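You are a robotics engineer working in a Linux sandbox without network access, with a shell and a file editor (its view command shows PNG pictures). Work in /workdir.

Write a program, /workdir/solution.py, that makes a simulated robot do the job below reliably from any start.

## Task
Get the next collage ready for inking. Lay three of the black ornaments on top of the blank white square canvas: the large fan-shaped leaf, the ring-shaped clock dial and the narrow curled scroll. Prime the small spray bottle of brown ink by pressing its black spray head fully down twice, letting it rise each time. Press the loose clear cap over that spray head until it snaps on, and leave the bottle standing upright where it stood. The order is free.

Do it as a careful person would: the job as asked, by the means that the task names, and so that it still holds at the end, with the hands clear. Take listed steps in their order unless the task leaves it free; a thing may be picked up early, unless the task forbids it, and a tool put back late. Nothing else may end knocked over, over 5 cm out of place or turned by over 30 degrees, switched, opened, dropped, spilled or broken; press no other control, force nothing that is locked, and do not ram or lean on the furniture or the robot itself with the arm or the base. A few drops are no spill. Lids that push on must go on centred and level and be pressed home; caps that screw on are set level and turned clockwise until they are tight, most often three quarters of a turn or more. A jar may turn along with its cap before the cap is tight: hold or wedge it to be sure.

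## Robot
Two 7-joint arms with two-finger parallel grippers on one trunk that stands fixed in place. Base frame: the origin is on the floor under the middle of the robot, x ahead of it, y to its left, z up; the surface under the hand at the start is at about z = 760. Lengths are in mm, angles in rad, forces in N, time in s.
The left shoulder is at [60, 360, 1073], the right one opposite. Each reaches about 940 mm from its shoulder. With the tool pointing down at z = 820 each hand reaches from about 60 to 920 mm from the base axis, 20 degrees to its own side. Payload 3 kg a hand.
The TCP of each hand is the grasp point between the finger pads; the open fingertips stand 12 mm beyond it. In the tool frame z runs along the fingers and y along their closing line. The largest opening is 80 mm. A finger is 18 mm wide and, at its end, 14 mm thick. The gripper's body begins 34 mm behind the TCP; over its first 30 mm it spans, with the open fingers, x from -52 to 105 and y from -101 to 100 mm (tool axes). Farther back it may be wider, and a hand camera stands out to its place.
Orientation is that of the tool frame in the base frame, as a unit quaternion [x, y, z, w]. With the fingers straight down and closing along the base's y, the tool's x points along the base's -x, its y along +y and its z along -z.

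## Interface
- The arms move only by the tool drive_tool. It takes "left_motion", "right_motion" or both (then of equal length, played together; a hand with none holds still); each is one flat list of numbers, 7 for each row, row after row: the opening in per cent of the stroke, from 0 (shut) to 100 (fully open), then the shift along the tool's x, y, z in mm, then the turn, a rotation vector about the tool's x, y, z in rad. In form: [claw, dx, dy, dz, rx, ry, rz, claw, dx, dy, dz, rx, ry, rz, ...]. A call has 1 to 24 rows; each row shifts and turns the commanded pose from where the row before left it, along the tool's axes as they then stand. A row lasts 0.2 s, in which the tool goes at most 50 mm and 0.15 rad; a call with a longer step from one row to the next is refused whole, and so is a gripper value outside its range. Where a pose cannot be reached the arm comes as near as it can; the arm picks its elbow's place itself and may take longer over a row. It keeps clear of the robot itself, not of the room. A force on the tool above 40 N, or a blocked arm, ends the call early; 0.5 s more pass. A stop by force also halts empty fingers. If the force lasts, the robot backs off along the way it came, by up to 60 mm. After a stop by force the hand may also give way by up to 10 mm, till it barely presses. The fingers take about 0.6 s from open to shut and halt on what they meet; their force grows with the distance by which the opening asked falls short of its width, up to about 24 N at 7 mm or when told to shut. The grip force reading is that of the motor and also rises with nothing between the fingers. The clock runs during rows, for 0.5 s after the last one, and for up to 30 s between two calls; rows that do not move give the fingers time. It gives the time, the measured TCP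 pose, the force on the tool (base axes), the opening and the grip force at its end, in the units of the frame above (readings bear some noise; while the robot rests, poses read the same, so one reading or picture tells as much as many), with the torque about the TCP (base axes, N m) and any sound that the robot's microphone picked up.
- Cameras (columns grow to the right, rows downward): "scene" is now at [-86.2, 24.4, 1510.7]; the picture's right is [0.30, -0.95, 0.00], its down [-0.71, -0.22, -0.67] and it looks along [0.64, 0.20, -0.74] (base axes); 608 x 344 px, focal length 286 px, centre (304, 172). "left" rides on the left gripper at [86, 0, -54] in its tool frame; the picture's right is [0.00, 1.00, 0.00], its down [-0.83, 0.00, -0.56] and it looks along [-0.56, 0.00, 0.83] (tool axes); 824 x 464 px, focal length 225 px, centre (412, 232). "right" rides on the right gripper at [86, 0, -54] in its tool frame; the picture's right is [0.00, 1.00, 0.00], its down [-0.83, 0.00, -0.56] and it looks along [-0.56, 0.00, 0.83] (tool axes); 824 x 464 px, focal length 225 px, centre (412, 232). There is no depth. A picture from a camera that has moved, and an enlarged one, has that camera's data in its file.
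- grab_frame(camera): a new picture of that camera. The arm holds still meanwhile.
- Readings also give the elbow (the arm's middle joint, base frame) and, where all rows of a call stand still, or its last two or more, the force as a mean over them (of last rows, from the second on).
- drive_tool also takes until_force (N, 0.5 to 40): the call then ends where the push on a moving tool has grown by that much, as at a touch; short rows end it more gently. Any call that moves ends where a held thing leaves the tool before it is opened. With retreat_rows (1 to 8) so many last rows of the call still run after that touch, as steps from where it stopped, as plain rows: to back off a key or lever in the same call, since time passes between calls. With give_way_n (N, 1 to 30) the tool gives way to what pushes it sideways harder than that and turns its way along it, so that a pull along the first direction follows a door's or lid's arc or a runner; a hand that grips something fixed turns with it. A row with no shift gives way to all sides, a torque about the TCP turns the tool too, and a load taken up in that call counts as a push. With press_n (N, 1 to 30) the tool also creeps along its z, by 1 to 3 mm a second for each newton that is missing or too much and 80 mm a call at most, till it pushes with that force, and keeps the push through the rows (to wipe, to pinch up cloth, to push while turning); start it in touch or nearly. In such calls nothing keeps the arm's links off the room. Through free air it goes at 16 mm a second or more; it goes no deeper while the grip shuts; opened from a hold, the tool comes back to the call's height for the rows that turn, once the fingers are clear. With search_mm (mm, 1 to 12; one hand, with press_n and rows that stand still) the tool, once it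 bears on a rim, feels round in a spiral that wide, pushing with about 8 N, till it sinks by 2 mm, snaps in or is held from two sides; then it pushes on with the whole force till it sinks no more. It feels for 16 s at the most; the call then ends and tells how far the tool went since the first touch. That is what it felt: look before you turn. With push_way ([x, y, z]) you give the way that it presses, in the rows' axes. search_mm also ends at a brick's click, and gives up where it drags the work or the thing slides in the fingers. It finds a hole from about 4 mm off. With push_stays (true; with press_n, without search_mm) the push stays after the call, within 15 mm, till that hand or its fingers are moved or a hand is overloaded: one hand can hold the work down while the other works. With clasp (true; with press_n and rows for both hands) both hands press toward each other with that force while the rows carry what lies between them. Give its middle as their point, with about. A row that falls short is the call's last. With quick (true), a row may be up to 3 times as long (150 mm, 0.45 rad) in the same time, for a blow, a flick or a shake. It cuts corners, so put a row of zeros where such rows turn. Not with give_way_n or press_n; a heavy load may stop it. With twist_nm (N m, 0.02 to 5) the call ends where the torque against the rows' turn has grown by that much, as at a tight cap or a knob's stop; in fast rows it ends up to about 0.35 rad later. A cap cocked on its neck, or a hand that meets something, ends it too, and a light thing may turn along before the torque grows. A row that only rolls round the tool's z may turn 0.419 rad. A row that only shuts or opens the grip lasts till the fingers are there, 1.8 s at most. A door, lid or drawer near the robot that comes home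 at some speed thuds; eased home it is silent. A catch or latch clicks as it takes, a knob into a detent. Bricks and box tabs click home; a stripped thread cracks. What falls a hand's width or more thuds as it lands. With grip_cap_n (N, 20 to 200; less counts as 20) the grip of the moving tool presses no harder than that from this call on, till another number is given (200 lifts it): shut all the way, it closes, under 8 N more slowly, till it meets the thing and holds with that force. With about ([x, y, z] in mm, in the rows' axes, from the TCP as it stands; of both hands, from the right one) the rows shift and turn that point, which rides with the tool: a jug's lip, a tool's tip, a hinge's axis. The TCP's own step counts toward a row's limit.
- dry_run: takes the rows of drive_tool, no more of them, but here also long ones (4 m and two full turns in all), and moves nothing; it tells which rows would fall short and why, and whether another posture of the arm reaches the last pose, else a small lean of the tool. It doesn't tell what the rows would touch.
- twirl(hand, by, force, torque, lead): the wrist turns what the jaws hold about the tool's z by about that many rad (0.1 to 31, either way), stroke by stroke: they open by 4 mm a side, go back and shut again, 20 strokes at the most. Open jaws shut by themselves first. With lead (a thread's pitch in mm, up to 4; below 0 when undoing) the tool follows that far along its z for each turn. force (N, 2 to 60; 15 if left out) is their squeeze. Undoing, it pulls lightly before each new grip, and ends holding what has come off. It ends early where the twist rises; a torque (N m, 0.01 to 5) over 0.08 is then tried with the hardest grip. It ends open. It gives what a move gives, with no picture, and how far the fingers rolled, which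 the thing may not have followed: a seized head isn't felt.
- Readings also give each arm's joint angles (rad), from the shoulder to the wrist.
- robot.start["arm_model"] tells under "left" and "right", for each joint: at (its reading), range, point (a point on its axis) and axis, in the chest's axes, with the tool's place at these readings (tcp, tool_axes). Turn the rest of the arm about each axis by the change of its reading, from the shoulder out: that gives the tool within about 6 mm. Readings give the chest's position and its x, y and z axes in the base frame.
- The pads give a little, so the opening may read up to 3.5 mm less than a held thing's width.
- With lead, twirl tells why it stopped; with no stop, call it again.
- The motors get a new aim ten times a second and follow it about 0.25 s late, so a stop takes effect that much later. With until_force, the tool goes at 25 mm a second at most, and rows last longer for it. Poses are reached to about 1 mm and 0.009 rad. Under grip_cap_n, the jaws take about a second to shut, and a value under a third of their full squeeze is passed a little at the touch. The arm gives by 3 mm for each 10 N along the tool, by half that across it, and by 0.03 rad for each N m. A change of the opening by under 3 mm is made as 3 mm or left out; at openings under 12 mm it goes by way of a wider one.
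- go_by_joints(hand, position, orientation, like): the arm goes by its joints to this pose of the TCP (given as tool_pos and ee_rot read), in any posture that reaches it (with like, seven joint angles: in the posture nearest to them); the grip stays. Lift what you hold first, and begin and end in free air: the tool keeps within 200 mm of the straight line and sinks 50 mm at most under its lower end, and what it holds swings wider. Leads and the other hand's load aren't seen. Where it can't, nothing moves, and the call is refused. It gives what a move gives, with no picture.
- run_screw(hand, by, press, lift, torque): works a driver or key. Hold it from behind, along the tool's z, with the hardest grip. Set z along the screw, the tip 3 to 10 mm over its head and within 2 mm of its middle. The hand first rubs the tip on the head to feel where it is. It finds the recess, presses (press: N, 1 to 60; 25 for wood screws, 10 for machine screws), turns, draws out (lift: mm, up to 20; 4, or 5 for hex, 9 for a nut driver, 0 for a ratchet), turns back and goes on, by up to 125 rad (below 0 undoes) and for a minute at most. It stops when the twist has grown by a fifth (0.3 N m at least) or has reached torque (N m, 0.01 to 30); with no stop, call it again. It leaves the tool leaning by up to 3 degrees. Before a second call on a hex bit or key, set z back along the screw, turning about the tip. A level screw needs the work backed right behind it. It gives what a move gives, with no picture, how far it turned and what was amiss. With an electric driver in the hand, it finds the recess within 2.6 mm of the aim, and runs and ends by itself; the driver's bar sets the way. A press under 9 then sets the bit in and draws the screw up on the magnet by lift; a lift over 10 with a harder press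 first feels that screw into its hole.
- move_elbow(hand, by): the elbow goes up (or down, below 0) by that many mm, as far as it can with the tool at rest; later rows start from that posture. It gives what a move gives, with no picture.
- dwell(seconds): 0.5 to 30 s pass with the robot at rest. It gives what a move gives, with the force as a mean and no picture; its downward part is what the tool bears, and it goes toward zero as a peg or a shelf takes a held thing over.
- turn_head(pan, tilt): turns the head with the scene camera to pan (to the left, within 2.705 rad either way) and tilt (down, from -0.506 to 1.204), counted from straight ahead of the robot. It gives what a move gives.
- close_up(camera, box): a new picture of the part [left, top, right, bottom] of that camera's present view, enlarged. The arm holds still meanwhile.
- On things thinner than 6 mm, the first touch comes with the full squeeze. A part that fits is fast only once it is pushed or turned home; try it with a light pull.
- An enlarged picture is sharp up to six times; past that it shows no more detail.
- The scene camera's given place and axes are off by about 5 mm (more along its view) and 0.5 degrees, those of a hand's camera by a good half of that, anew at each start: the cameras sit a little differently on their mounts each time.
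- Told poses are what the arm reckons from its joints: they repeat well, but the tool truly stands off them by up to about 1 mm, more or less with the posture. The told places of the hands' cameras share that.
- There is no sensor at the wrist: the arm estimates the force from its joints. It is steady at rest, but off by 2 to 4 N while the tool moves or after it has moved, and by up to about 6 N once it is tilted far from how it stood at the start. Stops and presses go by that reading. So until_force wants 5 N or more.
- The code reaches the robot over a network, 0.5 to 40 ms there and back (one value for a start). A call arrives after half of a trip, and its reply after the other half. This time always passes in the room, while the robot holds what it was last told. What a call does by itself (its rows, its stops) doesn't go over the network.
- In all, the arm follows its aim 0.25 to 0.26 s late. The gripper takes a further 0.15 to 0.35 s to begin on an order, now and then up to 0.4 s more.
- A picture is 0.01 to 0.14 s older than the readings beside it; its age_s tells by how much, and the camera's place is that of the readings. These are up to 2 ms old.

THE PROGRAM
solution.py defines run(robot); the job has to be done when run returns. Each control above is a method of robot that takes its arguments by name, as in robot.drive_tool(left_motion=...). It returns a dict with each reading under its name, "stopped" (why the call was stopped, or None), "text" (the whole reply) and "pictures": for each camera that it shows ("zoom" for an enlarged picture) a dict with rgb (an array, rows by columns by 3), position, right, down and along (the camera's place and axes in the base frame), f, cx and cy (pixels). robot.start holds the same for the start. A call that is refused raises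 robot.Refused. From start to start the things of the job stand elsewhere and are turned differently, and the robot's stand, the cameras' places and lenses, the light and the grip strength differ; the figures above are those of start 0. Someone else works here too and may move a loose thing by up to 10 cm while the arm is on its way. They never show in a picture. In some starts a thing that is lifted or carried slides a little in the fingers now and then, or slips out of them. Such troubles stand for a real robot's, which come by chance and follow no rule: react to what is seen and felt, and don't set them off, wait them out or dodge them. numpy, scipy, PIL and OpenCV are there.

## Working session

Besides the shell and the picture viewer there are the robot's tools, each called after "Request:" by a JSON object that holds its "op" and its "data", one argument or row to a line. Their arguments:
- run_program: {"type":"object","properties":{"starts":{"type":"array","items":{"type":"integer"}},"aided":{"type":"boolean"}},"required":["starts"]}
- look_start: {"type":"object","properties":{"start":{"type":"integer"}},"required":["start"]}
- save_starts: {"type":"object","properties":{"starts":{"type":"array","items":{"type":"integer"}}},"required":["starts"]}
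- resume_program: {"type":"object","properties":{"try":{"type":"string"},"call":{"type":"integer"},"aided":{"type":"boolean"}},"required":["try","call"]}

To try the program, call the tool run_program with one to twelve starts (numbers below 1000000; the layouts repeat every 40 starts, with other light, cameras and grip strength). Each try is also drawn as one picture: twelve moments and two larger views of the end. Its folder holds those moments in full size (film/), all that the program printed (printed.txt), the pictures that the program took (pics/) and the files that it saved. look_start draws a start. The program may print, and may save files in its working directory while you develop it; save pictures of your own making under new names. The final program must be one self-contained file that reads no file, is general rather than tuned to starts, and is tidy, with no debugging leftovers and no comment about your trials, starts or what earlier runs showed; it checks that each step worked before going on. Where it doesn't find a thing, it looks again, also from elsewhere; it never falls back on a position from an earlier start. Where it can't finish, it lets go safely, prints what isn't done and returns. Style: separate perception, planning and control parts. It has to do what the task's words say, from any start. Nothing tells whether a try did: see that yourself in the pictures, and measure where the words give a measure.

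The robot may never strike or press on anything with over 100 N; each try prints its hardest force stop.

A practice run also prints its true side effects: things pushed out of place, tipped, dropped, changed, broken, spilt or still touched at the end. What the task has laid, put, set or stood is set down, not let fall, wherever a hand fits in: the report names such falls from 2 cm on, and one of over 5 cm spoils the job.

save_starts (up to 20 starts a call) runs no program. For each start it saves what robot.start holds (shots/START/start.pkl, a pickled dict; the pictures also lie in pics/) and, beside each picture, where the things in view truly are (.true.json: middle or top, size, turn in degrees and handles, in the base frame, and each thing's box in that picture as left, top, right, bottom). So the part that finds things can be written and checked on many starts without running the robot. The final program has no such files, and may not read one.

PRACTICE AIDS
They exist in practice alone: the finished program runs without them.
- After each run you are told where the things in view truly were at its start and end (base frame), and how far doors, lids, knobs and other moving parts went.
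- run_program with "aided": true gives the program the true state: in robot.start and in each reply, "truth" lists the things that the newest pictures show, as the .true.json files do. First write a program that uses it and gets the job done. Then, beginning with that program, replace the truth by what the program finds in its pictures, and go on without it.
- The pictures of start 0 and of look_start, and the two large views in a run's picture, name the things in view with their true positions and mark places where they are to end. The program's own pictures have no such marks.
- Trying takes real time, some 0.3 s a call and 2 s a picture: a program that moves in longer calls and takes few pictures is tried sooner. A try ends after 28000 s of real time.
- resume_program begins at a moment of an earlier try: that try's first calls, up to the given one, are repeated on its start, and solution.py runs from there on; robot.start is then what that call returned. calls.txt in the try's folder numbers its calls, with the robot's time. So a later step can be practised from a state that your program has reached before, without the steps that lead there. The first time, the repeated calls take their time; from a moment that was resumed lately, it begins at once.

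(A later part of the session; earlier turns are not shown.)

```bash
cd /workdir && cat p/4_ctl.py
```

```text
# ======================================================================
# Control
# ======================================================================

class Trouble(Exception):
    """A step did not work out."""


class Arm:
    """One arm with its gripper and camera."""

    def __init__(self, robot, side):
        self.robot, self.side, self.readings = robot, side, robot.start
        self.opening, self.sounds = STROKE, []
        self.lens = View.from_picture(robot.start["pictures"][side])
        pose = self.pose
        self.eye, self.eye_axes = pose.axes.T @ (self.lens.position - pose.point), pose.axes.T @ self.lens.axes
        self.mount_error = np.zeros(6)

    def read(self, name):
        return np.array(self.readings[f"{self.side}_{name}"], float)

    @property
    def pose(self):
        return wound(self.side, Pose.from_axes(self.read("tool_pos"), Rotation.from_quat(self.read("ee_rot")).as_matrix()))

    @property
    def push(self):
        return self.read("ft_force")[2]

    @property
    def width(self):
        return float(self.read("width"))

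    def drive(self, steps, **options):
        """Plays steps (shift and turn in the tool's axes). Returns why they were cut short, or None."""
        for first in range(0, len(steps), 24):
            rows = [float(v) for step in steps[first:first + 24] for v in (100 * self.opening / STROKE, *step)]
            self.readings = self.robot.drive_tool(**{f"{self.side}_motion": rows}, **options)
            self.sounds += [line for line in self.readings["text"].splitlines() if line.startswith("heard")]
            note(self)  #DEV
            if self.readings["stopped"]:
                return self.readings["stopped"]
        return None

    def steps_through(self, goals, pace):
        steps, here = [], self.pose
        for goal in goals:
            goal = wound(self.side, goal)
            angle = abs(goal.yaw - here.yaw) + np.linalg.norm(goal.lean - here.lean)
            count = int(max(np.linalg.norm(goal.point - here.point) / pace, angle / 0.14)) + 1
            poses = [here.toward(goal, share) for share in np.linspace(0, 1, count + 1)]
            steps += [[*a.axes.T @ (b.point - a.point), *Rotation.from_matrix(a.axes.T @ b.axes).as_rotvec()]
                      for a, b in zip(poses, poses[1:])]
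            here = goal
        return steps

    def go(self, *goals, pace=45.0, rest=0):
        """Moves in straight lines, pace mm to a row, and rests for some rows."""
        stopped = self.drive(self.steps_through(goals, pace) + [np.zeros(6)] * rest)
        if stopped:
            raise Trouble(f"the {self.side} arm was stopped: {stopped}")

    def travel(self, goal, height=CLEAR_Z):
        """Rises to the height, crosses the table and comes down to the goal."""
        start = self.pose
        start = start.at_z(max(start.point[2], height))
        self.go(start, *plan_route(self.side, start, goal.at_z(max(goal.point[2], height))), goal, rest=2)

    def settle(self, goal, within=0.5):
        for _ in range(4):
            if np.linalg.norm(self.pose.point - goal.point) < within:
                return
            self.go(goal, pace=15.0, rest=1)
        if np.linalg.norm(self.pose.point - goal.point) > 3.0:
            raise Trouble(f"the {self.side} arm does not get to its goal")

    def feel(self, goal, force=6.0, pace=2.0):
        """Moves gently toward the goal. Tells whether it touched something on the way."""
        stopped = self.drive(self.steps_through([goal], pace), until_force=force)
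        if stopped and "force" not in stopped:
            raise Trouble(f"the {self.side} arm was stopped: {stopped}")
        return bool(stopped)

    def press(self, done, unloaded, limit=32.0):
        """Presses straight down in small steps until done(), or until it pushes with the limit."""
        start = self.pose
        while not done() and self.push - unloaded < limit and start.point[2] - self.pose.point[2] < 15.0:
            self.go(self.pose.moved([*0.7 * (start.point - self.pose.point)[:2], -1.3]))

    def ease_off(self, unloaded):
        for _ in range(4):
            if self.push - unloaded < 3.0:
                return
            self.go(self.pose.raised((self.push - unloaded) / 2.6), pace=4.0)

    def jaws(self, opening):
        self.opening = min(opening, STROKE)
        self.drive([np.zeros(6)] * 2)

    def withdraw(self):
        self.go(self.pose.raised(12.0), pace=6.0)
        self.go(self.pose.at_z(max(self.pose.point[2], CLEAR_Z)))

    def park(self):
        sign = np.sign(SHOULDERS[self.side][1])
        self.travel(Pose([200.0, sign * 680.0, 1100.0], sign))

    def with_eye_at(self, eye, yaw, pitch=0.0):
        pose = Pose.pitched(eye, yaw, pitch)
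        return pose.moved(-pose.axes @ self.eye)

    def viewing_pose(self, point, height, back=0.0, aside=(0.0,)):
        """A pose from which the camera looks down on a point, and that it can step aside from."""
        def cost(pose):
            steps = at_height(np.outer(aside, heading(pose.yaw + np.pi / 2)), 0.0)
            return (shortfall(reach(self.side, pose, pose.point + steps).min(), 50.0, 5.0)
                    + 0.1 * abs(wound(self.side, pose).yaw - self.pose.yaw))

        return min((self.with_eye_at(at_height(point[:2] - back * heading(yaw), height), yaw) for yaw in YAWS), key=cost)

    def look(self, points):
        """An enlarged view of the part of the camera's picture that holds these points."""
        pose, size = self.pose, np.array(self.lens.rgb.shape[1::-1], float)
        camera = View(None, pose.point + pose.axes @ self.eye, pose.axes @ self.eye_axes, self.lens.focal, self.lens.centre)
        pixels = np.clip(camera.project(points), 0, size)
        half = size / 2 * max(np.max(np.ptp(pixels, axis=0) / size), 1 / 6)
        middle = np.clip((pixels.min(axis=0) + pixels.max(axis=0)) / 2, half, size - half)
        reply = self.robot.close_up(camera=self.side, box=[int(round(v)) for v in (*(middle - half), *(middle + half))])
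        return keep(reply, View.from_picture(reply["pictures"]["zoom"]).corrected(self.mount_error))  #DEV
        return View.from_picture(reply["pictures"]["zoom"]).corrected(self.mount_error)

    def calibrate(self):
        """Finds how the camera sits on the hand by viewing the work surface from several sides."""
        sign = np.sign(SHOULDERS[self.side][1])
        for x, y in ((620.0, 60.0), (680.0, 150.0), (560.0, -10.0)):
            spot, views = np.array([x, sign * y, TABLE_Z + 1.0]), []
            for yaw, height, back in ((0.9, 260, 0), (-0.5, 220, 120), (-1.9, 320, 20), (-3.2, 240, 40)):
                eye = at_height(spot[:2] - back * heading(sign * yaw), TABLE_Z + height)
                self.travel(self.with_eye_at(eye, sign * yaw))
                views.append(self.look(square(spot, 75.0)))
            error = fit_mount_error(views, spot)
            if error is not None:
                self.mount_error = error
                return


Target = namedtuple("Target", "name search inspect least")


def in_each(search):
    return lambda views: merge([candidate for view in views for candidate in search(view)])


class Scout:
    """Shares the table between the arms and finds things with their cameras."""

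    def __init__(self, robot):
        self.arms = {side: Arm(robot, side) for side in SHOULDERS}
        self.at_work, self.overview = "right", []
        self.targets = {
            "canvas": Target("canvas", search_canvas, self.inspect_canvas, 0.45),
            "bottle": Target("bottle", in_each(search_bottle), self.inspect_bottle, 0.6),
            "cap": Target("cap", in_each(search_cap), self.inspect_cap, 1.1),
            **{shape.name: Target(shape.name, in_each(partial(search_ornament, shape)),
                                  partial(self.inspect_ornament, shape), 0.25) for shape in SHAPES}}

    def use(self, side):
        if side != self.at_work:
            self.arms[self.at_work].park()
            self.at_work = side
        return self.arms[side]

    def arm_for(self, *points):
        """The arm that reaches all these points with the most ease."""
        def cost(side):
            room = min(reach(side, Pose(point, middle_yaw(side, point))) for point in points)
            return max(60.0 - room, 0.0) + 10.0 * (side != self.at_work)

        return self.use(min(SHOULDERS, key=cost))

    def survey(self):
        """Calibrates both cameras and takes wide views of the table."""
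        for side, y in (("left", 240.0), ("right", -220.0)):
            arm = self.use(side)
            arm.calibrate()
            for x in (640.0, 450.0, 260.0):
                arm.travel(arm.with_eye_at([x, y, TABLE_Z + 420.0], 0.0))
                corners = [[x + ahead, y + left] for ahead in (-75, 150) for left in (-270, 270)]
                self.overview.append(arm.look(at_height(corners, TABLE_Z)))

    def look_around(self, place):
        """A view from right above that takes in the surroundings of a place."""
        place = at_height(place, TABLE_Z)
        arm = self.arm_for(at_height(place, TABLE_Z + 200.0))
        arm.travel(arm.viewing_pose(place, TABLE_Z + 340.0, back=75.0))
        return arm.look(square(place, 150.0))

    def likely_places(self, target, last, around):
        def best_in(views, count):
            found = target.search(views)[:count]
            log('search', target.name, [(round(s, 2), p[:2].round()) for s, p in found])  #DEV
            return [place for score, place in found if score > target.least]

        if last is not None:
            yield last
            yield from best_in([self.look_around(last)], 3)
        yield from best_in(self.overview, 3)
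        stations = [np.array([x, y]) for x in (300.0, 450.0, 600.0, 750.0) for y in np.arange(-450.0, 451.0, 180.0)]
        start = next(place[:2] for place in (last, around, np.array([500.0, 0.0])) if place is not None)
        for station in sorted(stations, key=lambda station: np.linalg.norm(station - start)):
            yield from best_in([self.look_around(station)], 2)

    def find(self, name, last=None, around=None):
        """Looks for a thing where it last was, then near there, then all over the table."""
        target, tried = self.targets[name], []
        for place in self.likely_places(target, last, around):
            if sum(np.linalg.norm(place[:2] - other[:2]) < 15.0 for other in tried) < 2:
                tried.append(place)
                found = target.inspect(place)
                if found is not None:
                    return found
        raise Trouble(f"the {name} was not found")

    def inspect_canvas(self, place):
        arm = self.arm_for(at_height(place, TABLE_Z + 200.0))
        arm.travel(arm.viewing_pose(place, TABLE_Z + 300.0, back=80.0))
        canvas = locate_canvas(arm.look(square(at_height(place, Canvas.TOP), 125.0)), place)
        log('canvas', canvas and (canvas.centre, np.degrees(canvas.angle), canvas.match), true('blank canvas'))  #DEV
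        return canvas if canvas is not None and canvas.match > 0.55 else None

    def inspect_disc(self, place, radius):
        """The centre of a dark disc, seen from exactly above it."""
        arm = self.arm_for(place)
        for _ in range(3):
            arm.travel(arm.viewing_pose(place, max(place[2] + 190.0, CLEAR_Z + 55.0)))
            centre, size, match = locate_disc(arm.look(square(place, 26.0)), place, radius, 12.0)
            log('disc', centre, size, match, true('brown ink mister' if radius > 12 else 'brown ink mister clear overcap'))  #DEV
            if match < 0.35:
                return None
            if np.linalg.norm(centre - place) < 2.5:
                return centre if match > 0.55 and abs(size - radius) < 1.0 else None
            place = centre
        return None

    def inspect_cap(self, place):
        return self.inspect_disc(place, CAP_RADIUS)

    def inspect_bottle(self, place):
        centre = self.inspect_disc(place, COLLAR_RADIUS)
        if centre is None:
            return None
        arm = self.arms[self.at_work]
        arm.travel(arm.pose.moved(at_height(-80.0 * heading(arm.pose.yaw), 0.0)))
        return centre if self.still_there("bottle", centre, 4.0) else None

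    def still_there(self, name, place, within):
        """Whether the camera, from where it is now, shows the bottle or the cap at this place."""
        corners = np.vstack([square(at_height(place, z), 30.0) for z in (TABLE_Z, place[2] + 20.0)])
        target = self.targets[name]
        found = target.search([self.arms[self.at_work].look(corners)])
        log('still', name, [(round(s, 2), (p - place)[:2].round(1)) for s, p in found[:3]])  #DEV
        return any(score > 0.7 * target.least and np.linalg.norm((spot - place)[:2]) < within for score, spot in found)

    def inspect_ornament(self, shape, place):
        arm = self.arm_for(place)
        pose = arm.viewing_pose(place, CLEAR_Z + 60.0, back=15.0, aside=(-80.0, 0.0, 80.0))
        arm.travel(pose)
        views = [arm.look(square(place, 58.0))]
        guess = locate_ornament(shape, views, place, 58.0)
        log('glance', shape.name, guess and (guess.centre, guess.match))  #DEV
        if guess is None or guess.match < 0.7 * shape.least:
            return None
        for aside in (-80.0, 80.0):
            arm.travel(pose.moved(at_height(aside * heading(pose.yaw + np.pi / 2), 0.0)))
            views.append(arm.look(square(guess.centre, 50.0)))
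        ornament = locate_ornament(shape, views, guess.centre, 50.0)
        log('ornament', shape.name, ornament and (ornament.centre, np.degrees(ornament.tip), ornament.match), true(shape.name))  #DEV
        return ornament if ornament is not None and ornament.match > shape.least else None


class Job:
    """The steps of the task, with what is known of the things."""

    ATTEMPTS = 5

    def __init__(self, robot):
        self.scout = Scout(robot)
        self.bottle = self.cap = self.canvas = None
        self.ornaments, self.failed_picks = {}, {shape.name: [] for shape in SHAPES}
        self.strokes, self.capped = 0, False

    @property
    def arm(self):
        return self.scout.arms[self.scout.at_work]

    def attempt(self, step, *arguments):
        """Repeats a step until it works. Returns the last trouble, or None."""
        for _ in range(self.ATTEMPTS):
            try:
                step(*arguments)
                return None
            except Trouble as error:
                trouble = error
                log('TROUBLE', step.__name__, error)  #DEV
                self.arm.withdraw()
        return trouble

    # ---- the bottle

    def prime(self):
        self.bottle = self.scout.find("bottle", self.bottle)
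        arm = self.arm
        contact = Pose(at_height(self.bottle, HEAD_Z + TIP), arm.pose.yaw)
        arm.jaws(0.0)
        arm.travel(contact.at_z(CLEAR_Z))
        if not self.scout.still_there("bottle", self.bottle, 4.0):
            raise Trouble("the bottle was moved")
        while self.strokes < 2:
            arm.settle(contact.raised(3.0))
            self.stroke(arm, contact.point[2])
        arm.withdraw()

    def stroke(self, arm, top):
        """Presses the spray head down until it gives no further, and lets it rise."""
        unloaded, start, trace = arm.push, arm.pose, []

        def bottomed():
            trace.append((top - arm.pose.point[2], arm.push - unloaded))
            log('  pump', np.array(trace[-1]), arm.pose.point, arm.sounds)  #DEV
            return (len(trace) > 3 and trace[-1][0] > HEAD_TRAVEL - 1.5
                    and trace[-1][0] - trace[-4][0] < 0.4 and trace[-1][1] - trace[-4][1] > 5.0)

        arm.press(bottomed, unloaded, limit=33.0)
        travel, force = trace[-1]
        arm.ease_off(unloaded)
        arm.go(start.raised(4.0), pace=4.0, rest=3)
        if force < 5.0 or not HEAD_TRAVEL - 2.0 < travel < HEAD_TRAVEL + 3.0:
            raise Trouble("the spray head did not go down as it should")
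        self.strokes += 1

    def put_cap_on(self):
        self.bottle = self.scout.find("bottle", self.bottle)
        self.cap = self.scout.find("cap", self.cap, around=self.bottle)
        arm = self.scout.arm_for(self.cap, self.bottle)
        upright, mouth = self.pick_cap(arm)
        try:
            for attempt in range(4):
                if self.slide_cap_on(arm, upright, mouth, (-1) ** attempt):
                    break
                arm.withdraw()
                self.bottle = self.scout.find("bottle", self.bottle)
            else:
                raise Trouble("the cap does not go onto the bottle")
        except Trouble:
            self.put_back(arm, upright)
            raise
        arm.jaws(2 * CAP_RADIUS + 24.0)
        arm.withdraw()

    def pick_cap(self, arm):
        """Grips the cap. Returns the pose that it was taken in, and the middle of its mouth in the tool's axes."""
        grasp = plan_cap_pick(arm.side, self.cap, self.bottle)
        arm.jaws(2 * CAP_RADIUS + 26.0)
        arm.travel(grasp.raised(70.0))
        if not self.scout.still_there("cap", self.cap, 4.0):
            raise Trouble("the cap was moved")
        arm.settle(grasp.raised(24.0), within=1.0)
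        if arm.feel(grasp, pace=5.0):
            raise Trouble("something is in the way at the cap")
        arm.settle(grasp)
        arm.jaws(0.0)
        upright = arm.pose
        if abs(arm.width - 2 * CAP_RADIUS) > 4.0:
            arm.jaws(STROKE)
            raise Trouble("the cap is not in the fingers")
        mouth = upright.axes.T @ (at_height(self.cap, TABLE_Z) - upright.point) * [1, 0, 1]
        log('cap in hand', mouth, arm.width)  #DEV
        return upright, mouth

    def slide_cap_on(self, arm, upright, mouth, sign):
        """Hooks the tilted cap's low edge over the spigot, levels the cap and presses it home."""
        def pose_at(offset, depth, tilt):
            axes = turn(at_height(-sign * tilt * heading(upright.yaw), 0.0)) @ upright.axes
            point = self.bottle[:2] + sign * offset * heading(upright.yaw + np.pi / 2)
            return Pose.from_axes(at_height(point, SPIGOT_Z - depth) - axes @ mouth, axes)

        def depth():
            return SPIGOT_Z - (arm.pose.point + arm.pose.axes @ mouth)[2]

        arm.travel(pose_at(0.0, -55.0, 0.0))
        if not self.scout.still_there("bottle", self.bottle, 4.0):
            return False
        arm.settle(pose_at(0.0, -26.0, 0.0))
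        if arm.feel(pose_at(0.0, -8.0, 0.0), force=5.0):
            raise Trouble("the cap does not pass over the spray head")
        arm.settle(pose_at(1.1, -5.0, 0.1), within=0.35)
        unloaded = arm.push
        if not arm.feel(pose_at(1.1, 4.0, 0.1), force=5.0, pace=1.0):
            log('no rim', depth())  #DEV
        rim = min(depth(), 0.5)
        log('rim', depth(), arm.pose.point - pose_at(1.1, depth(), 0.1).point, arm.push - unloaded)  #DEV
        arm.go(pose_at(1.1, rim + 2.0, 0.1), pose_at(-1.2, rim + 3.3, 0.1), pose_at(-1.2, rim + 7.0, 0.0),
               pose_at(-0.4, rim + 9.0, 0.0), pace=0.7)
        log('entered', depth() - rim, arm.pose.point - pose_at(0, depth(), 0).point, arm.push - unloaded, arm.sounds)  #DEV
        entered = depth() - rim > 2.5
        if entered:
            arm.press(lambda: any("snap" in sound for sound in arm.sounds), unloaded)
            self.capped = any("snap" in sound for sound in arm.sounds)
            log('pressed', depth() - rim, arm.push - unloaded, arm.sounds)  #DEV
        arm.ease_off(unloaded)
        return entered

    def put_back(self, arm, pose):
        """Sets what the hand still holds down where it was taken."""
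        if arm.width > 5.0:
            arm.withdraw()
            arm.travel(pose.raised(20.0))
            arm.feel(pose.raised(-2.0), force=5.0)
        arm.jaws(arm.width + 20.0)

    # ---- the ornaments

    def find_ornament(self, shape):
        last = self.ornaments.get(shape.name)
        self.ornaments[shape.name] = self.scout.find(shape.name, None if last is None else last.centre)

    def find_canvas(self):
        self.canvas = self.scout.find("canvas", None if self.canvas is None else self.canvas.centre)

    def others(self, shape):
        return [ornament for name, ornament in self.ornaments.items() if name != shape.name]

    def lay(self, shape):
        self.find_ornament(shape)
        ornament = self.ornaments[shape.name]
        cost, pick = plan_pick(ornament, self.canvas, self.others(shape), self.bottle,
                               self.failed_picks[shape.name], self.scout.at_work)
        log('pick', shape.name, cost, pick.side, pick.pose.point, pick.pose.yaw, pick.pitch, pick.width, reach(pick.side, pick.pose))  #DEV
        arm = self.scout.use(pick.side)
        self.pick_ornament(arm, ornament, pick)
        self.place_ornament(arm, shape, pick)

    def pick_ornament(self, arm, ornament, pick):
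        arm.jaws(pick.opening)
        arm.travel(pick.pose.raised(85.0))
        again = locate_ornament(ornament.shape, [arm.look(square(ornament.centre, 50.0))], ornament.centre, 50.0)
        log('again', again and (again.centre - ornament.centre, again.match))  #DEV
        arm.settle(pick.pose.raised(12.0), within=1.0)
        touched = arm.feel(pick.pose.raised(-6.0))
        log('touch', touched, arm.pose.point - pick.pose.point, arm.pose.point[2] - tip_depth(pick.pitch), arm.push)  #DEV
        arm.go(arm.pose.raised(0.8))
        log('backed', arm.pose.point[2] - tip_depth(pick.pitch), arm.push)  #DEV
        arm.jaws(0.0)
        log('gripped', arm.width, pick.width, arm.pose.point[2] - tip_depth(pick.pitch), arm.push)  #DEV
        arm.go(arm.pose.raised(25.0), pace=6.0)
        arm.look(square(arm.pose.point - [0, 0, 12], 50.0))  #DEV
        log('lifted', arm.width, true(ornament.shape.name))  #DEV
        if abs(arm.width - pick.width) > 6.0:
            self.failed_picks[ornament.shape.name].append(pick)
            arm.jaws(pick.opening)
            raise Trouble(f"the {ornament.shape.name} is not in the fingers")

    def place_ornament(self, arm, shape, pick):
        cost, pose = plan_place(pick, self.canvas, self.others(shape), self.bottle)
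        log('place', cost, pose.point, pose.yaw, reach(arm.side, pose), bottle_gap(self.bottle, pose))  #DEV
        arm.travel(pose.raised(40.0), plan_carry_height(arm.side, arm.pose, pose, self.bottle))
        again = locate_canvas(arm.look(square(self.canvas.centre, 125.0)), self.canvas.centre)
        log('canvas again', again and (again.centre - self.canvas.centre, again.match))  #DEV
        arm.settle(pose.raised(10.0), within=1.0)
        touched = arm.feel(pose.raised(-2.0), force=5.0)
        log('down', touched, arm.pose.point - pose.point, arm.push, arm.width)  #DEV
        arm.jaws(arm.width + 8.0)
        arm.withdraw()
        self.ornaments[shape.name].centre = at_height(pose.point[:2] + turn2(pose.yaw) @ pick.rim.mean(axis=0), Canvas.TOP + 2.0)
        self.find_ornament(shape)
        log('margin', self.canvas.margin(self.ornaments[shape.name].rim).min())  #DEV


def run(robot):
    job = Job(robot)
    job.scout.survey()
    job.attempt(job.prime)
    job.attempt(job.put_cap_on)
    job.attempt(job.find_canvas)
    for shape in SHAPES:
        job.attempt(job.find_ornament, shape)
    for shape in SHAPES:
        job.attempt(job.lay, shape)
    finish()  #DEV
```

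```bash
cd /workdir && cat p/2_perc.py
```

```text
# ======================================================================
# Perception
# ======================================================================

def grey(rgb):
    return rgb @ np.array([0.3, 0.5, 0.2], np.float32)


def blur(raster, sigma):
    return cv2.GaussianBlur(raster, (0, 0), sigma)


def fit_mount_error(views, spot):
    """How a hand camera really sits on its mount, from several views of one flat, patterned spot.

    Returns its shift and turn, or None if too little is matched.
    """
    patch = Patch.around(spot, 150.0, 0.35)
    sift = cv2.SIFT_create(3000)
    features = []
    for view in views:
        image, seen = view.plan(patch, TABLE_Z)
        mask = cv2.erode(seen.astype(np.uint8), np.ones((15, 15)))
        keys, codes = sift.detectAndCompute(grey(image).astype(np.uint8), mask)
        features.append((patch.to_plan(np.array([key.pt[::-1] for key in keys]).reshape(-1, 2)), codes))
    pairs = []
    for i in range(len(views)):
        for j in range(i):
            (first, first_codes), (second, second_codes) = features[i], features[j]
            if min(len(first), len(second)) < 20:
                continue
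            near = (np.linalg.norm(first[:, None] - second[None], axis=-1) < 20.0).astype(np.uint8)
            matches = cv2.BFMatcher().knnMatch(first_codes, second_codes, k=2, mask=near)
            good = np.array([(m[0].queryIdx, m[0].trainIdx) for m in matches
                             if len(m) == 2 and m[0].distance < 0.6 * m[1].distance]).reshape(-1, 2)
            if len(good) >= 20:
                pairs.append((i, views[i].project(at_height(first[good[:, 0]], TABLE_Z)),
                              j, views[j].project(at_height(second[good[:, 1]], TABLE_Z))))
    if len(pairs) < 4:
        return None

    def gaps(error):
        fixed = [view.corrected(error) for view in views]
        return np.concatenate([fixed[i].on_plane(a, spot[2]) - fixed[j].on_plane(b, spot[2]) for i, a, j, b in pairs])

    spread = np.array([3.0, 3.0, 3.0, 0.005, 0.005, 0.005])
    error = np.zeros(6)
    for scale in (3.0, 0.4):
        error = least_squares(lambda guess: np.concatenate([gaps(guess).ravel(), guess / spread]), error,
                              loss="cauchy", f_scale=scale, x_scale=spread).x
    log('calib', error, len(gaps(error)), np.median(np.linalg.norm(gaps(error), axis=-1)))  #DEV
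    return error if np.median(np.linalg.norm(gaps(error), axis=-1)) < 1.0 else None


def black_plastic(image, seen, step):
    """How much each place looks like black plastic, from 0 to 1. Ink is as dark, but browner."""
    smooth = blur(image, max(0.3 / step, 0.7))
    level = grey(smooth)
    light = seen & (level >= np.percentile(level[seen], 70))
    neutral = light & (smooth[..., 0] > 0.85 * smooth[..., 2])
    if neutral.sum() > 0.05 * light.sum():
        white = np.median(smooth[neutral], axis=0)
    else:
        white = np.full(3, np.median(smooth[light].max(axis=-1)), np.float32)
    shade = smooth / np.maximum(white, 1.0)
    dark = np.clip((0.5 - shade.max(axis=-1)) / 0.22, 0, 1)
    warmth = (shade[..., 0] - shade[..., 2]) / (shade.mean(axis=-1) + 0.05)
    plastic = dark * np.interp(warmth, [-0.45, -0.22, -0.02, 0.19], [0, 1, 1, 0]).astype(np.float32) * seen
    strongest = ndimage.maximum_filter(blur(plastic, 2.0 / step), int(50 / step))
    return np.minimum(plastic / np.maximum(0.9 * strongest, 0.3), 1.0)


def dark_lines(image, seen, step, width):
    """Dark lines as complex numbers of size below 1, whose angle is twice that of the line's normal."""
    level = blur(np.log(grey(image) + 25.0), 0.4 * width / step)
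    xx, yy, xy = (cv2.Sobel(level, cv2.CV_32F, dy, dx) / 4 for dx, dy in ((2, 0), (0, 2), (1, 1)))
    bend = (xx - yy + 2j * xy) * (width / step) ** 2
    return bend / (abs(bend) + 0.25) * seen


def circle(radius, count=72):
    return radius * heading(np.linspace(0, 2 * np.pi, count, endpoint=False)).T


def densify(outline, step):
    """Evenly spaced points along a closed outline."""
    closed = np.vstack([outline, outline[:1]])
    run = np.concatenate([[0], np.cumsum(np.linalg.norm(np.diff(closed, axis=0), axis=1))])
    along = np.arange(0, run[-1], step)
    return np.column_stack([np.interp(along, run, closed[:, k]) for k in (0, 1)])


def signed_distance(mask, step):
    """Distance to the edge of a mask in mm, below zero inside it."""
    return step * (ndimage.distance_transform_edt(~mask) - ndimage.distance_transform_edt(mask))


class Shape:
    """A flat ornament: its outline about its centre of mass, and weighted probes on it and just off it."""

    def __init__(self, name, outline, thickness, least, rings=()):
        self.name, self.thickness, self.least, self.round = name, thickness, least, bool(rings)
        self.outline = np.array(outline, float)
        self.rim = densify(self.outline, 1.0)
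        if rings:
            groups = [(circle(radius + side), share / len(rings))
                      for radius in rings for side, share in ((0.0, 0.6), (-2.4, -0.2), (2.4, -0.2))]
        else:
            patch = Patch.around((0, 0), 48.0, 0.25)
            depth = signed_distance(patch.fill(self.outline), patch.step)[::4, ::4]
            points = patch.points()[::4, ::4]
            groups = [(points[abs(depth + 1.2) < 0.5], 0.65), (points[abs(depth - 1.4) < 0.5], -1.0),
                      (points[::3, ::3][depth[::3, ::3] < -2.0], 0.35)]
        self.probes = np.vstack([points for points, _ in groups])
        self.weights = np.concatenate([np.full(len(points), share / len(points)) for points, share in groups])
        if rings:
            self.weights = self.weights * np.exp(-2j * np.arctan2(self.probes[:, 1], self.probes[:, 0]))

    def variants(self):
        """The ways it may show in a plan: turned, face down or, for a ring, tipped."""
        if self.round:
            return [np.eye(2)] + [turn2(a) @ np.diag([squash, 1.0]) @ turn2(-a)
                                  for squash in (1.07, 0.93, 0.86, 0.79, 0.72) for a in np.arange(12) * np.pi / 12]
        return [turn2(a) @ np.diag([1.0, side]) for side in (1, -1) for a in np.arange(60) * np.pi / 30]

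    def evidence(self, view, patch, z):
        """The map of a view that the probes are weighed on."""
        image, seen = view.plan(patch, z)
        if seen.sum() < 400:
            return np.zeros(patch.shape, np.float32)
        return dark_lines(image, seen, patch.step, 2.4) if self.round else black_plastic(image, seen, patch.step)


LEAF = Shape("leaf", [
    (-33.3, 2), (-28, -11.5), (-22, -12.5), (-14.5, -7), (-12.5, 8), (-10, -11), (-6.8, -15), (-7, -23.5),
    (-0.5, -26), (2.5, -32.5), (5, -36), (6, -39), (9.5, -40.5), (13, -38.5), (12, -34), (13.5, -31),
    (17.5, -30), (19.5, -27.5), (19.5, -21), (17, -18.5), (18, -13), (9.5, 2), (22.5, -10.5), (33, -10.5),
    (35, -3), (31, 9), (15.5, 15.5), (-3.5, 27), (-9.5, 29), (-14.5, 30), (-20, 29.5), (-27.5, 19.5),
    (-29, 10)], thickness=5.0, least=0.55)
SCROLL = Shape("scroll", [
    (-30.5, 13.5), (-30, 11), (-27, 9.5), (-25, 12), (-25, 14.5), (-21.5, 15.5), (-19, 12.5), (-14, 7),
    (-17.5, 1), (-19, 4), (-21.5, 4), (-23.5, 1), (-22, -2), (-20, -3.5), (-12.5, -3.5), (-10.5, -4.5),
    (-8.5, -7.5), (-5.5, -9), (-2.5, -13), (1, -14), (3.5, -17), (7, -18), (10.5, -17.5), (14, -14),
    (13, -8), (16, -7), (20, -9), (23, -9), (25.5, -7.5), (29.5, -1), (28, 1.5), (25.5, 1), (23.5, 3),
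    (17, 3.5), (15.5, 2), (13.5, -2), (13.5, 3), (10.5, 7), (7, 8), (3.5, 6), (0.5, 5.5), (-3.5, 11),
    (-14.5, 17.5), (-20, 18.5), (-23.5, 18)], thickness=4.0, least=0.55)
DIAL = Shape("dial", circle(28.8), thickness=3.0, least=0.33, rings=(19.2, 27.5))
SHAPES = (DIAL, LEAF, SCROLL)


class Ornament:
    """A shape as it lies: centre, turn in the plan (face down, it is mirrored), tip and how well it matched."""

    def __init__(self, shape, centre, spin, tip=(0.0, 0.0), match=0.0):
        self.shape, self.centre, self.spin = shape, np.array(centre, float), np.array(spin)
        self.tip, self.match = np.array(tip, float), match

    def place(self, points):
        return self.centre + at_height(points @ self.spin.T, 0.0) @ turn([*self.tip, 0.0]).T

    @property
    def rim(self):
        return self.place(self.shape.rim)

    def nudged(self, by):
        return Ornament(self.shape, self.centre + by[:3], turn2(by[3]) @ self.spin, self.tip + by[4:6], self.match)


def correlate(raster, step, probes, weights):
    """The real part of the weighted sum over the probes, for each place that they may be centred on."""
    half = int(abs(probes).max() / step) + 2
    kernel = np.zeros((2 * half + 1, 2 * half + 1), np.complex64)
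    cells = probes / step + half
    base = np.floor(cells).astype(int)
    for corner in ((0, 0), (0, 1), (1, 0), (1, 1)):
        np.add.at(kernel, tuple((base + corner).T), weights * np.prod(1 - abs(cells - base - corner), axis=1))

    def run_filter(part):
        return cv2.filter2D(part(raster).astype(np.float32), -1, part(kernel).copy(), borderType=cv2.BORDER_CONSTANT)

    return run_filter(np.real) - run_filter(np.imag) if np.iscomplexobj(raster) else run_filter(np.real)


def peaks(score, patch, apart, count):
    """The highest local maxima of a map, as (score, cell)."""
    top = (score == ndimage.maximum_filter(score, int(2 * apart / patch.step) | 1)) & (score > 0.01)
    cells = sorted(map(tuple, np.argwhere(top)), key=lambda cell: -score[cell])
    return [(float(score[cell]), cell) for cell in cells[:count]]


def match_shape(shape, raster, patch, every, count):
    """The best places of a shape in its map of evidence, as (score, centre, variant)."""
    raster = ndimage.gaussian_filter(raster, 0.3 * every)[::every, ::every]
    variants = shape.variants()
    best, which = np.full(raster.shape, -1.0, np.float32), np.zeros(raster.shape, int)
    for k, variant in enumerate(variants):
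        score = correlate(raster, every * patch.step, shape.probes @ variant.T, shape.weights)
        which[score > best] = k
        best = np.maximum(best, score)
    return [(score, patch.to_plan(every * np.array(cell)), variants[which[cell]])
            for score, cell in peaks(best, patch, 15.0 / every, count)]


def footprint(view, z, step):
    """The part of the work area that a view covers on the level plane z."""
    height, width = view.rgb.shape[:2]
    corners = view.on_plane([(0, 0), (width, 0), (0, height), (width, height)], z)
    low = np.clip(corners.min(axis=0), *WORK_AREA)
    return Patch(low, np.maximum(np.clip(corners.max(axis=0), *WORK_AREA), low + 30.0), step)


def search_ornament(shape, view):
    """Likely places of an ornament in a wide view, as (score, centre)."""
    z = TABLE_Z + 3.0
    patch = footprint(view, z, 0.6)
    return [(score, at_height(centre, z))
            for score, centre, _ in match_shape(shape, shape.evidence(view, patch, z), patch, 2, 4)]


def locate_ornament(shape, views, near, half):
    """The pose of an ornament in space from close views, of which the first looks straight down on it."""
    z = near[2]
    patch = Patch.around(near, half, 0.3)
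    maps = [shape.evidence(view, patch, z) for view in views]
    found = match_shape(shape, maps[0], patch, 3, 1)
    if not found:
        return None
    _, centre, variant = found[0]

    def agreement(ornament, rasters):
        spots = ornament.place(shape.probes)
        return np.mean([(patch.sample(raster, view.slide_to(spots, z)) @ shape.weights).real
                        for view, raster in zip(views, rasters)])

    def on_sight_line(height, tip):
        return Ornament(shape, at_height(views[0].slide_to(at_height(centre, z), height), height),
                        np.eye(2) if shape.round else variant, tip)

    soft = [ndimage.gaussian_filter(raster, 2.0) for raster in maps]
    ornament = on_sight_line(z, (0, 0))
    free = [0, 1] if shape.round else [0, 1, 3]
    if len(views) > 1:
        tips = [(0, 0)] + [size * heading(a) for size in (0.12, 0.24, 0.36, 0.48) for a in np.arange(12) * np.pi / 6]
        ornament = max((on_sight_line(height, tip) for height in TABLE_Z + np.arange(1, 48, 2.5)
                        for tip in (tips if shape.round else tips[:1])), key=lambda guess: agreement(guess, soft))
        free += [2, 4, 5]
    steps = np.diag([1.0, 1.0, 1.5, 0.04, 0.06, 0.06])[free]
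    for rasters in (soft, maps):
        fit = minimize(lambda u: -agreement(ornament.nudged(u @ steps), rasters), np.zeros(len(free)),
                       method="Nelder-Mead", options=dict(
                           initial_simplex=np.eye(len(free) + 1, len(free)), xatol=0.03, fatol=1e-4))
        ornament = ornament.nudged(fit.x @ steps)
    ornament.match = agreement(ornament, maps[:1])
    return ornament


def merge(candidates, apart=25.0):
    """Candidates (score, place), the best first, without those that lie next to a better one."""
    kept = []
    for score, place in sorted(candidates, key=lambda candidate: -candidate[0]):
        if all(np.linalg.norm(place - other) > apart for _, other in kept):
            kept.append((score, place))
    return kept


def edges(image, seen, step, sigma, faint):
    """Edges as complex numbers (x + iy) of size below 1 that point to the brighter side."""
    level = blur(np.log(grey(image) + 10.0), sigma / step)
    slope = (cv2.Sobel(level, cv2.CV_32F, 0, 1) + 1j * cv2.Sobel(level, cv2.CV_32F, 1, 0)) / (8 * step)
    return slope / (abs(slope) + faint) * seen


def locate_disc(view, near, radius, half):
    """Centre, radius and match of a dark disc at the height of near, from a view straight down on it."""
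    patch = Patch.around(near, half + radius + 3.0, 0.2)
    field = edges(*view.plan(patch, near[2]), patch.step, 0.3, 0.08)
    unit = circle(1.0)
    weights = (unit[:, 0] - 1j * unit[:, 1]) / len(unit)
    _, cell, size = max((*peaks(correlate(field, patch.step, size * unit, weights) + 1.0, patch, 5.0, 1)[0], size)
                        for size in radius + np.array([-0.5, 0.0, 0.5]))
    start = np.array([*patch.to_plan(cell), size])
    fit = minimize(lambda u: -(patch.sample(field, u[:2] + u[2] * unit) @ weights).real, start, method="Nelder-Mead",
                   options=dict(initial_simplex=start + 0.3 * np.eye(4, 3), xatol=0.01, fatol=1e-5))
    return at_height(fit.x[:2], near[2]), fit.x[2], -fit.fun


class Canvas:
    """The square canvas: the centre of its top and the turn of its sides."""

    HALF, TOP = 75.0, TABLE_Z + 17.0
    RIM = densify(square(np.zeros(3), HALF)[:, :2], 3.0)
    INWARD = -np.sign(RIM) * (abs(RIM) > HALF - 0.01)

    def __init__(self, centre, angle, match=0.0):
        self.centre, self.angle, self.match = at_height(centre, self.TOP), angle, match

    @classmethod
    def probes(cls, angle):
        return cls.RIM @ turn2(angle).T, (cls.INWARD @ turn2(angle).T @ [1, -1j]) / len(cls.RIM)

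    def margin(self, points):
        """How far points lie inside its edge."""
        return self.HALF - abs((points[..., :2] - self.centre[:2]) @ turn2(self.angle)).max(axis=-1)


def match_canvas(views, patch, count):
    """The best places of a bright square of the canvas's size in these views."""
    plans = [view.plan(patch, Canvas.TOP) for view in views]
    field = sum(edges(image, seen, patch.step, 1.5, 0.02) for image, seen in plans)
    field = field / np.maximum(sum(seen.astype(int) for _, seen in plans), 1)
    angles = np.radians(np.arange(0, 90, 2))
    scores = np.array([correlate(field, patch.step, *Canvas.probes(angle)) for angle in angles])
    return [Canvas(patch.to_plan(cell), angles[scores.argmax(axis=0)[cell]], score)
            for score, cell in peaks(scores.max(axis=0), patch, 60.0, count)]


def search_canvas(views):
    return [(canvas.match, canvas.centre) for canvas in match_canvas(views, Patch(*WORK_AREA, 1.5), 3)]


def locate_canvas(view, near):
    found = match_canvas([view], Patch.around(near, 220.0, 1.0), 1)
    return found[0] if found else None


def against_clutter(field, patch, radius, order, floor):
    """How well a field of edges (order 1) or lines (order 2) follows a circle, against the clutter around it."""
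    clutter = np.sqrt(blur(abs(field).astype(np.float32) ** 2, 12.0 / patch.step)) + floor
    unit = circle(1.0, 48)
    return np.maximum(correlate(field, patch.step, radius * unit, (unit @ [1, -1j]) ** order / len(unit)), 0) / clutter


def roundness(view, patch, z, radius):
    """How well the edge of a dark level disc shows at each place."""
    return against_clutter(edges(*view.plan(patch, z), patch.step, 0.9, 0.5), patch, radius, 1, 0.003)


def colour_share(view, patch, z, test, radius):
    """The share of the plan round each place, at the height z, whose colour passes a test."""
    image, seen = view.plan(patch, z)
    shade = blur(image, 0.8 / patch.step) / max(np.percentile(view.rgb.max(axis=-1), 75), 1.0)
    return blur((test(*np.moveaxis(shade, -1, 0)) & seen).astype(np.float32), radius / patch.step)


def is_black(red, green, blue):
    return (np.maximum(red, blue) < 0.45) & (abs(red - green) < 0.07)


def is_brown(red, green, blue):
    return (red > 1.35 * green) & (red > 1.45 * blue) & (red > 0.2)


def brown_ink(view, patch):
    """How plainly brown ink shows below the collar of a bottle that stands at each place, from 0 to 1."""
    shares = [colour_share(view, patch, TABLE_Z + height, is_brown, 8.0) for height in (5, 20, 35, 50)]
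    return np.minimum(np.mean(shares, axis=0) / 0.08, 1.0)


def search_bottle(view):
    """Likely places of the bottle: a round black collar and head over brown ink."""
    patch = footprint(view, COLLAR_Z, 0.8)
    black = np.min([colour_share(view, patch, z, is_black, 4.0) for z in (COLLAR_Z, COLLAR_Z + 14.0)], axis=0)
    shape = roundness(view, patch, COLLAR_Z, COLLAR_RADIUS) + roundness(view, patch, HEAD_Z - 1.0, HEAD_RADIUS)
    score = black * shape * (0.2 + 0.8 * brown_ink(view, patch))
    return [(value, at_height(patch.to_plan(cell), COLLAR_Z)) for value, cell in peaks(score, patch, 20.0, 3)]


def search_cap(view):
    """Likely places of the clear cap: round edges and a thin dark rim, with the table showing through."""
    patch = footprint(view, CAP_TOP_Z, 0.7)
    image, seen = view.plan(patch, CAP_TOP_Z)
    shape = roundness(view, patch, CAP_TOP_Z, CAP_RADIUS) + roundness(view, patch, TABLE_Z + 1.0, CAP_RADIUS)
    rim = against_clutter(dark_lines(image, seen, patch.step, 2.2), patch, CAP_RADIUS - 0.6, 2, 0.01)
    level = grey(image)
    darkest = ndimage.minimum_filter(blur(level, 1.5), int(2 * CAP_RADIUS / patch.step))
    clear = np.interp(darkest / np.maximum(blur(level, 30.0), 1.0), [0.3, 0.6], [0.3, 1.0])
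    return [(score, at_height(patch.to_plan(cell), CAP_TOP_Z))
            for score, cell in peaks(clear * np.sqrt(shape * rim), patch, 15.0, 3)]
```

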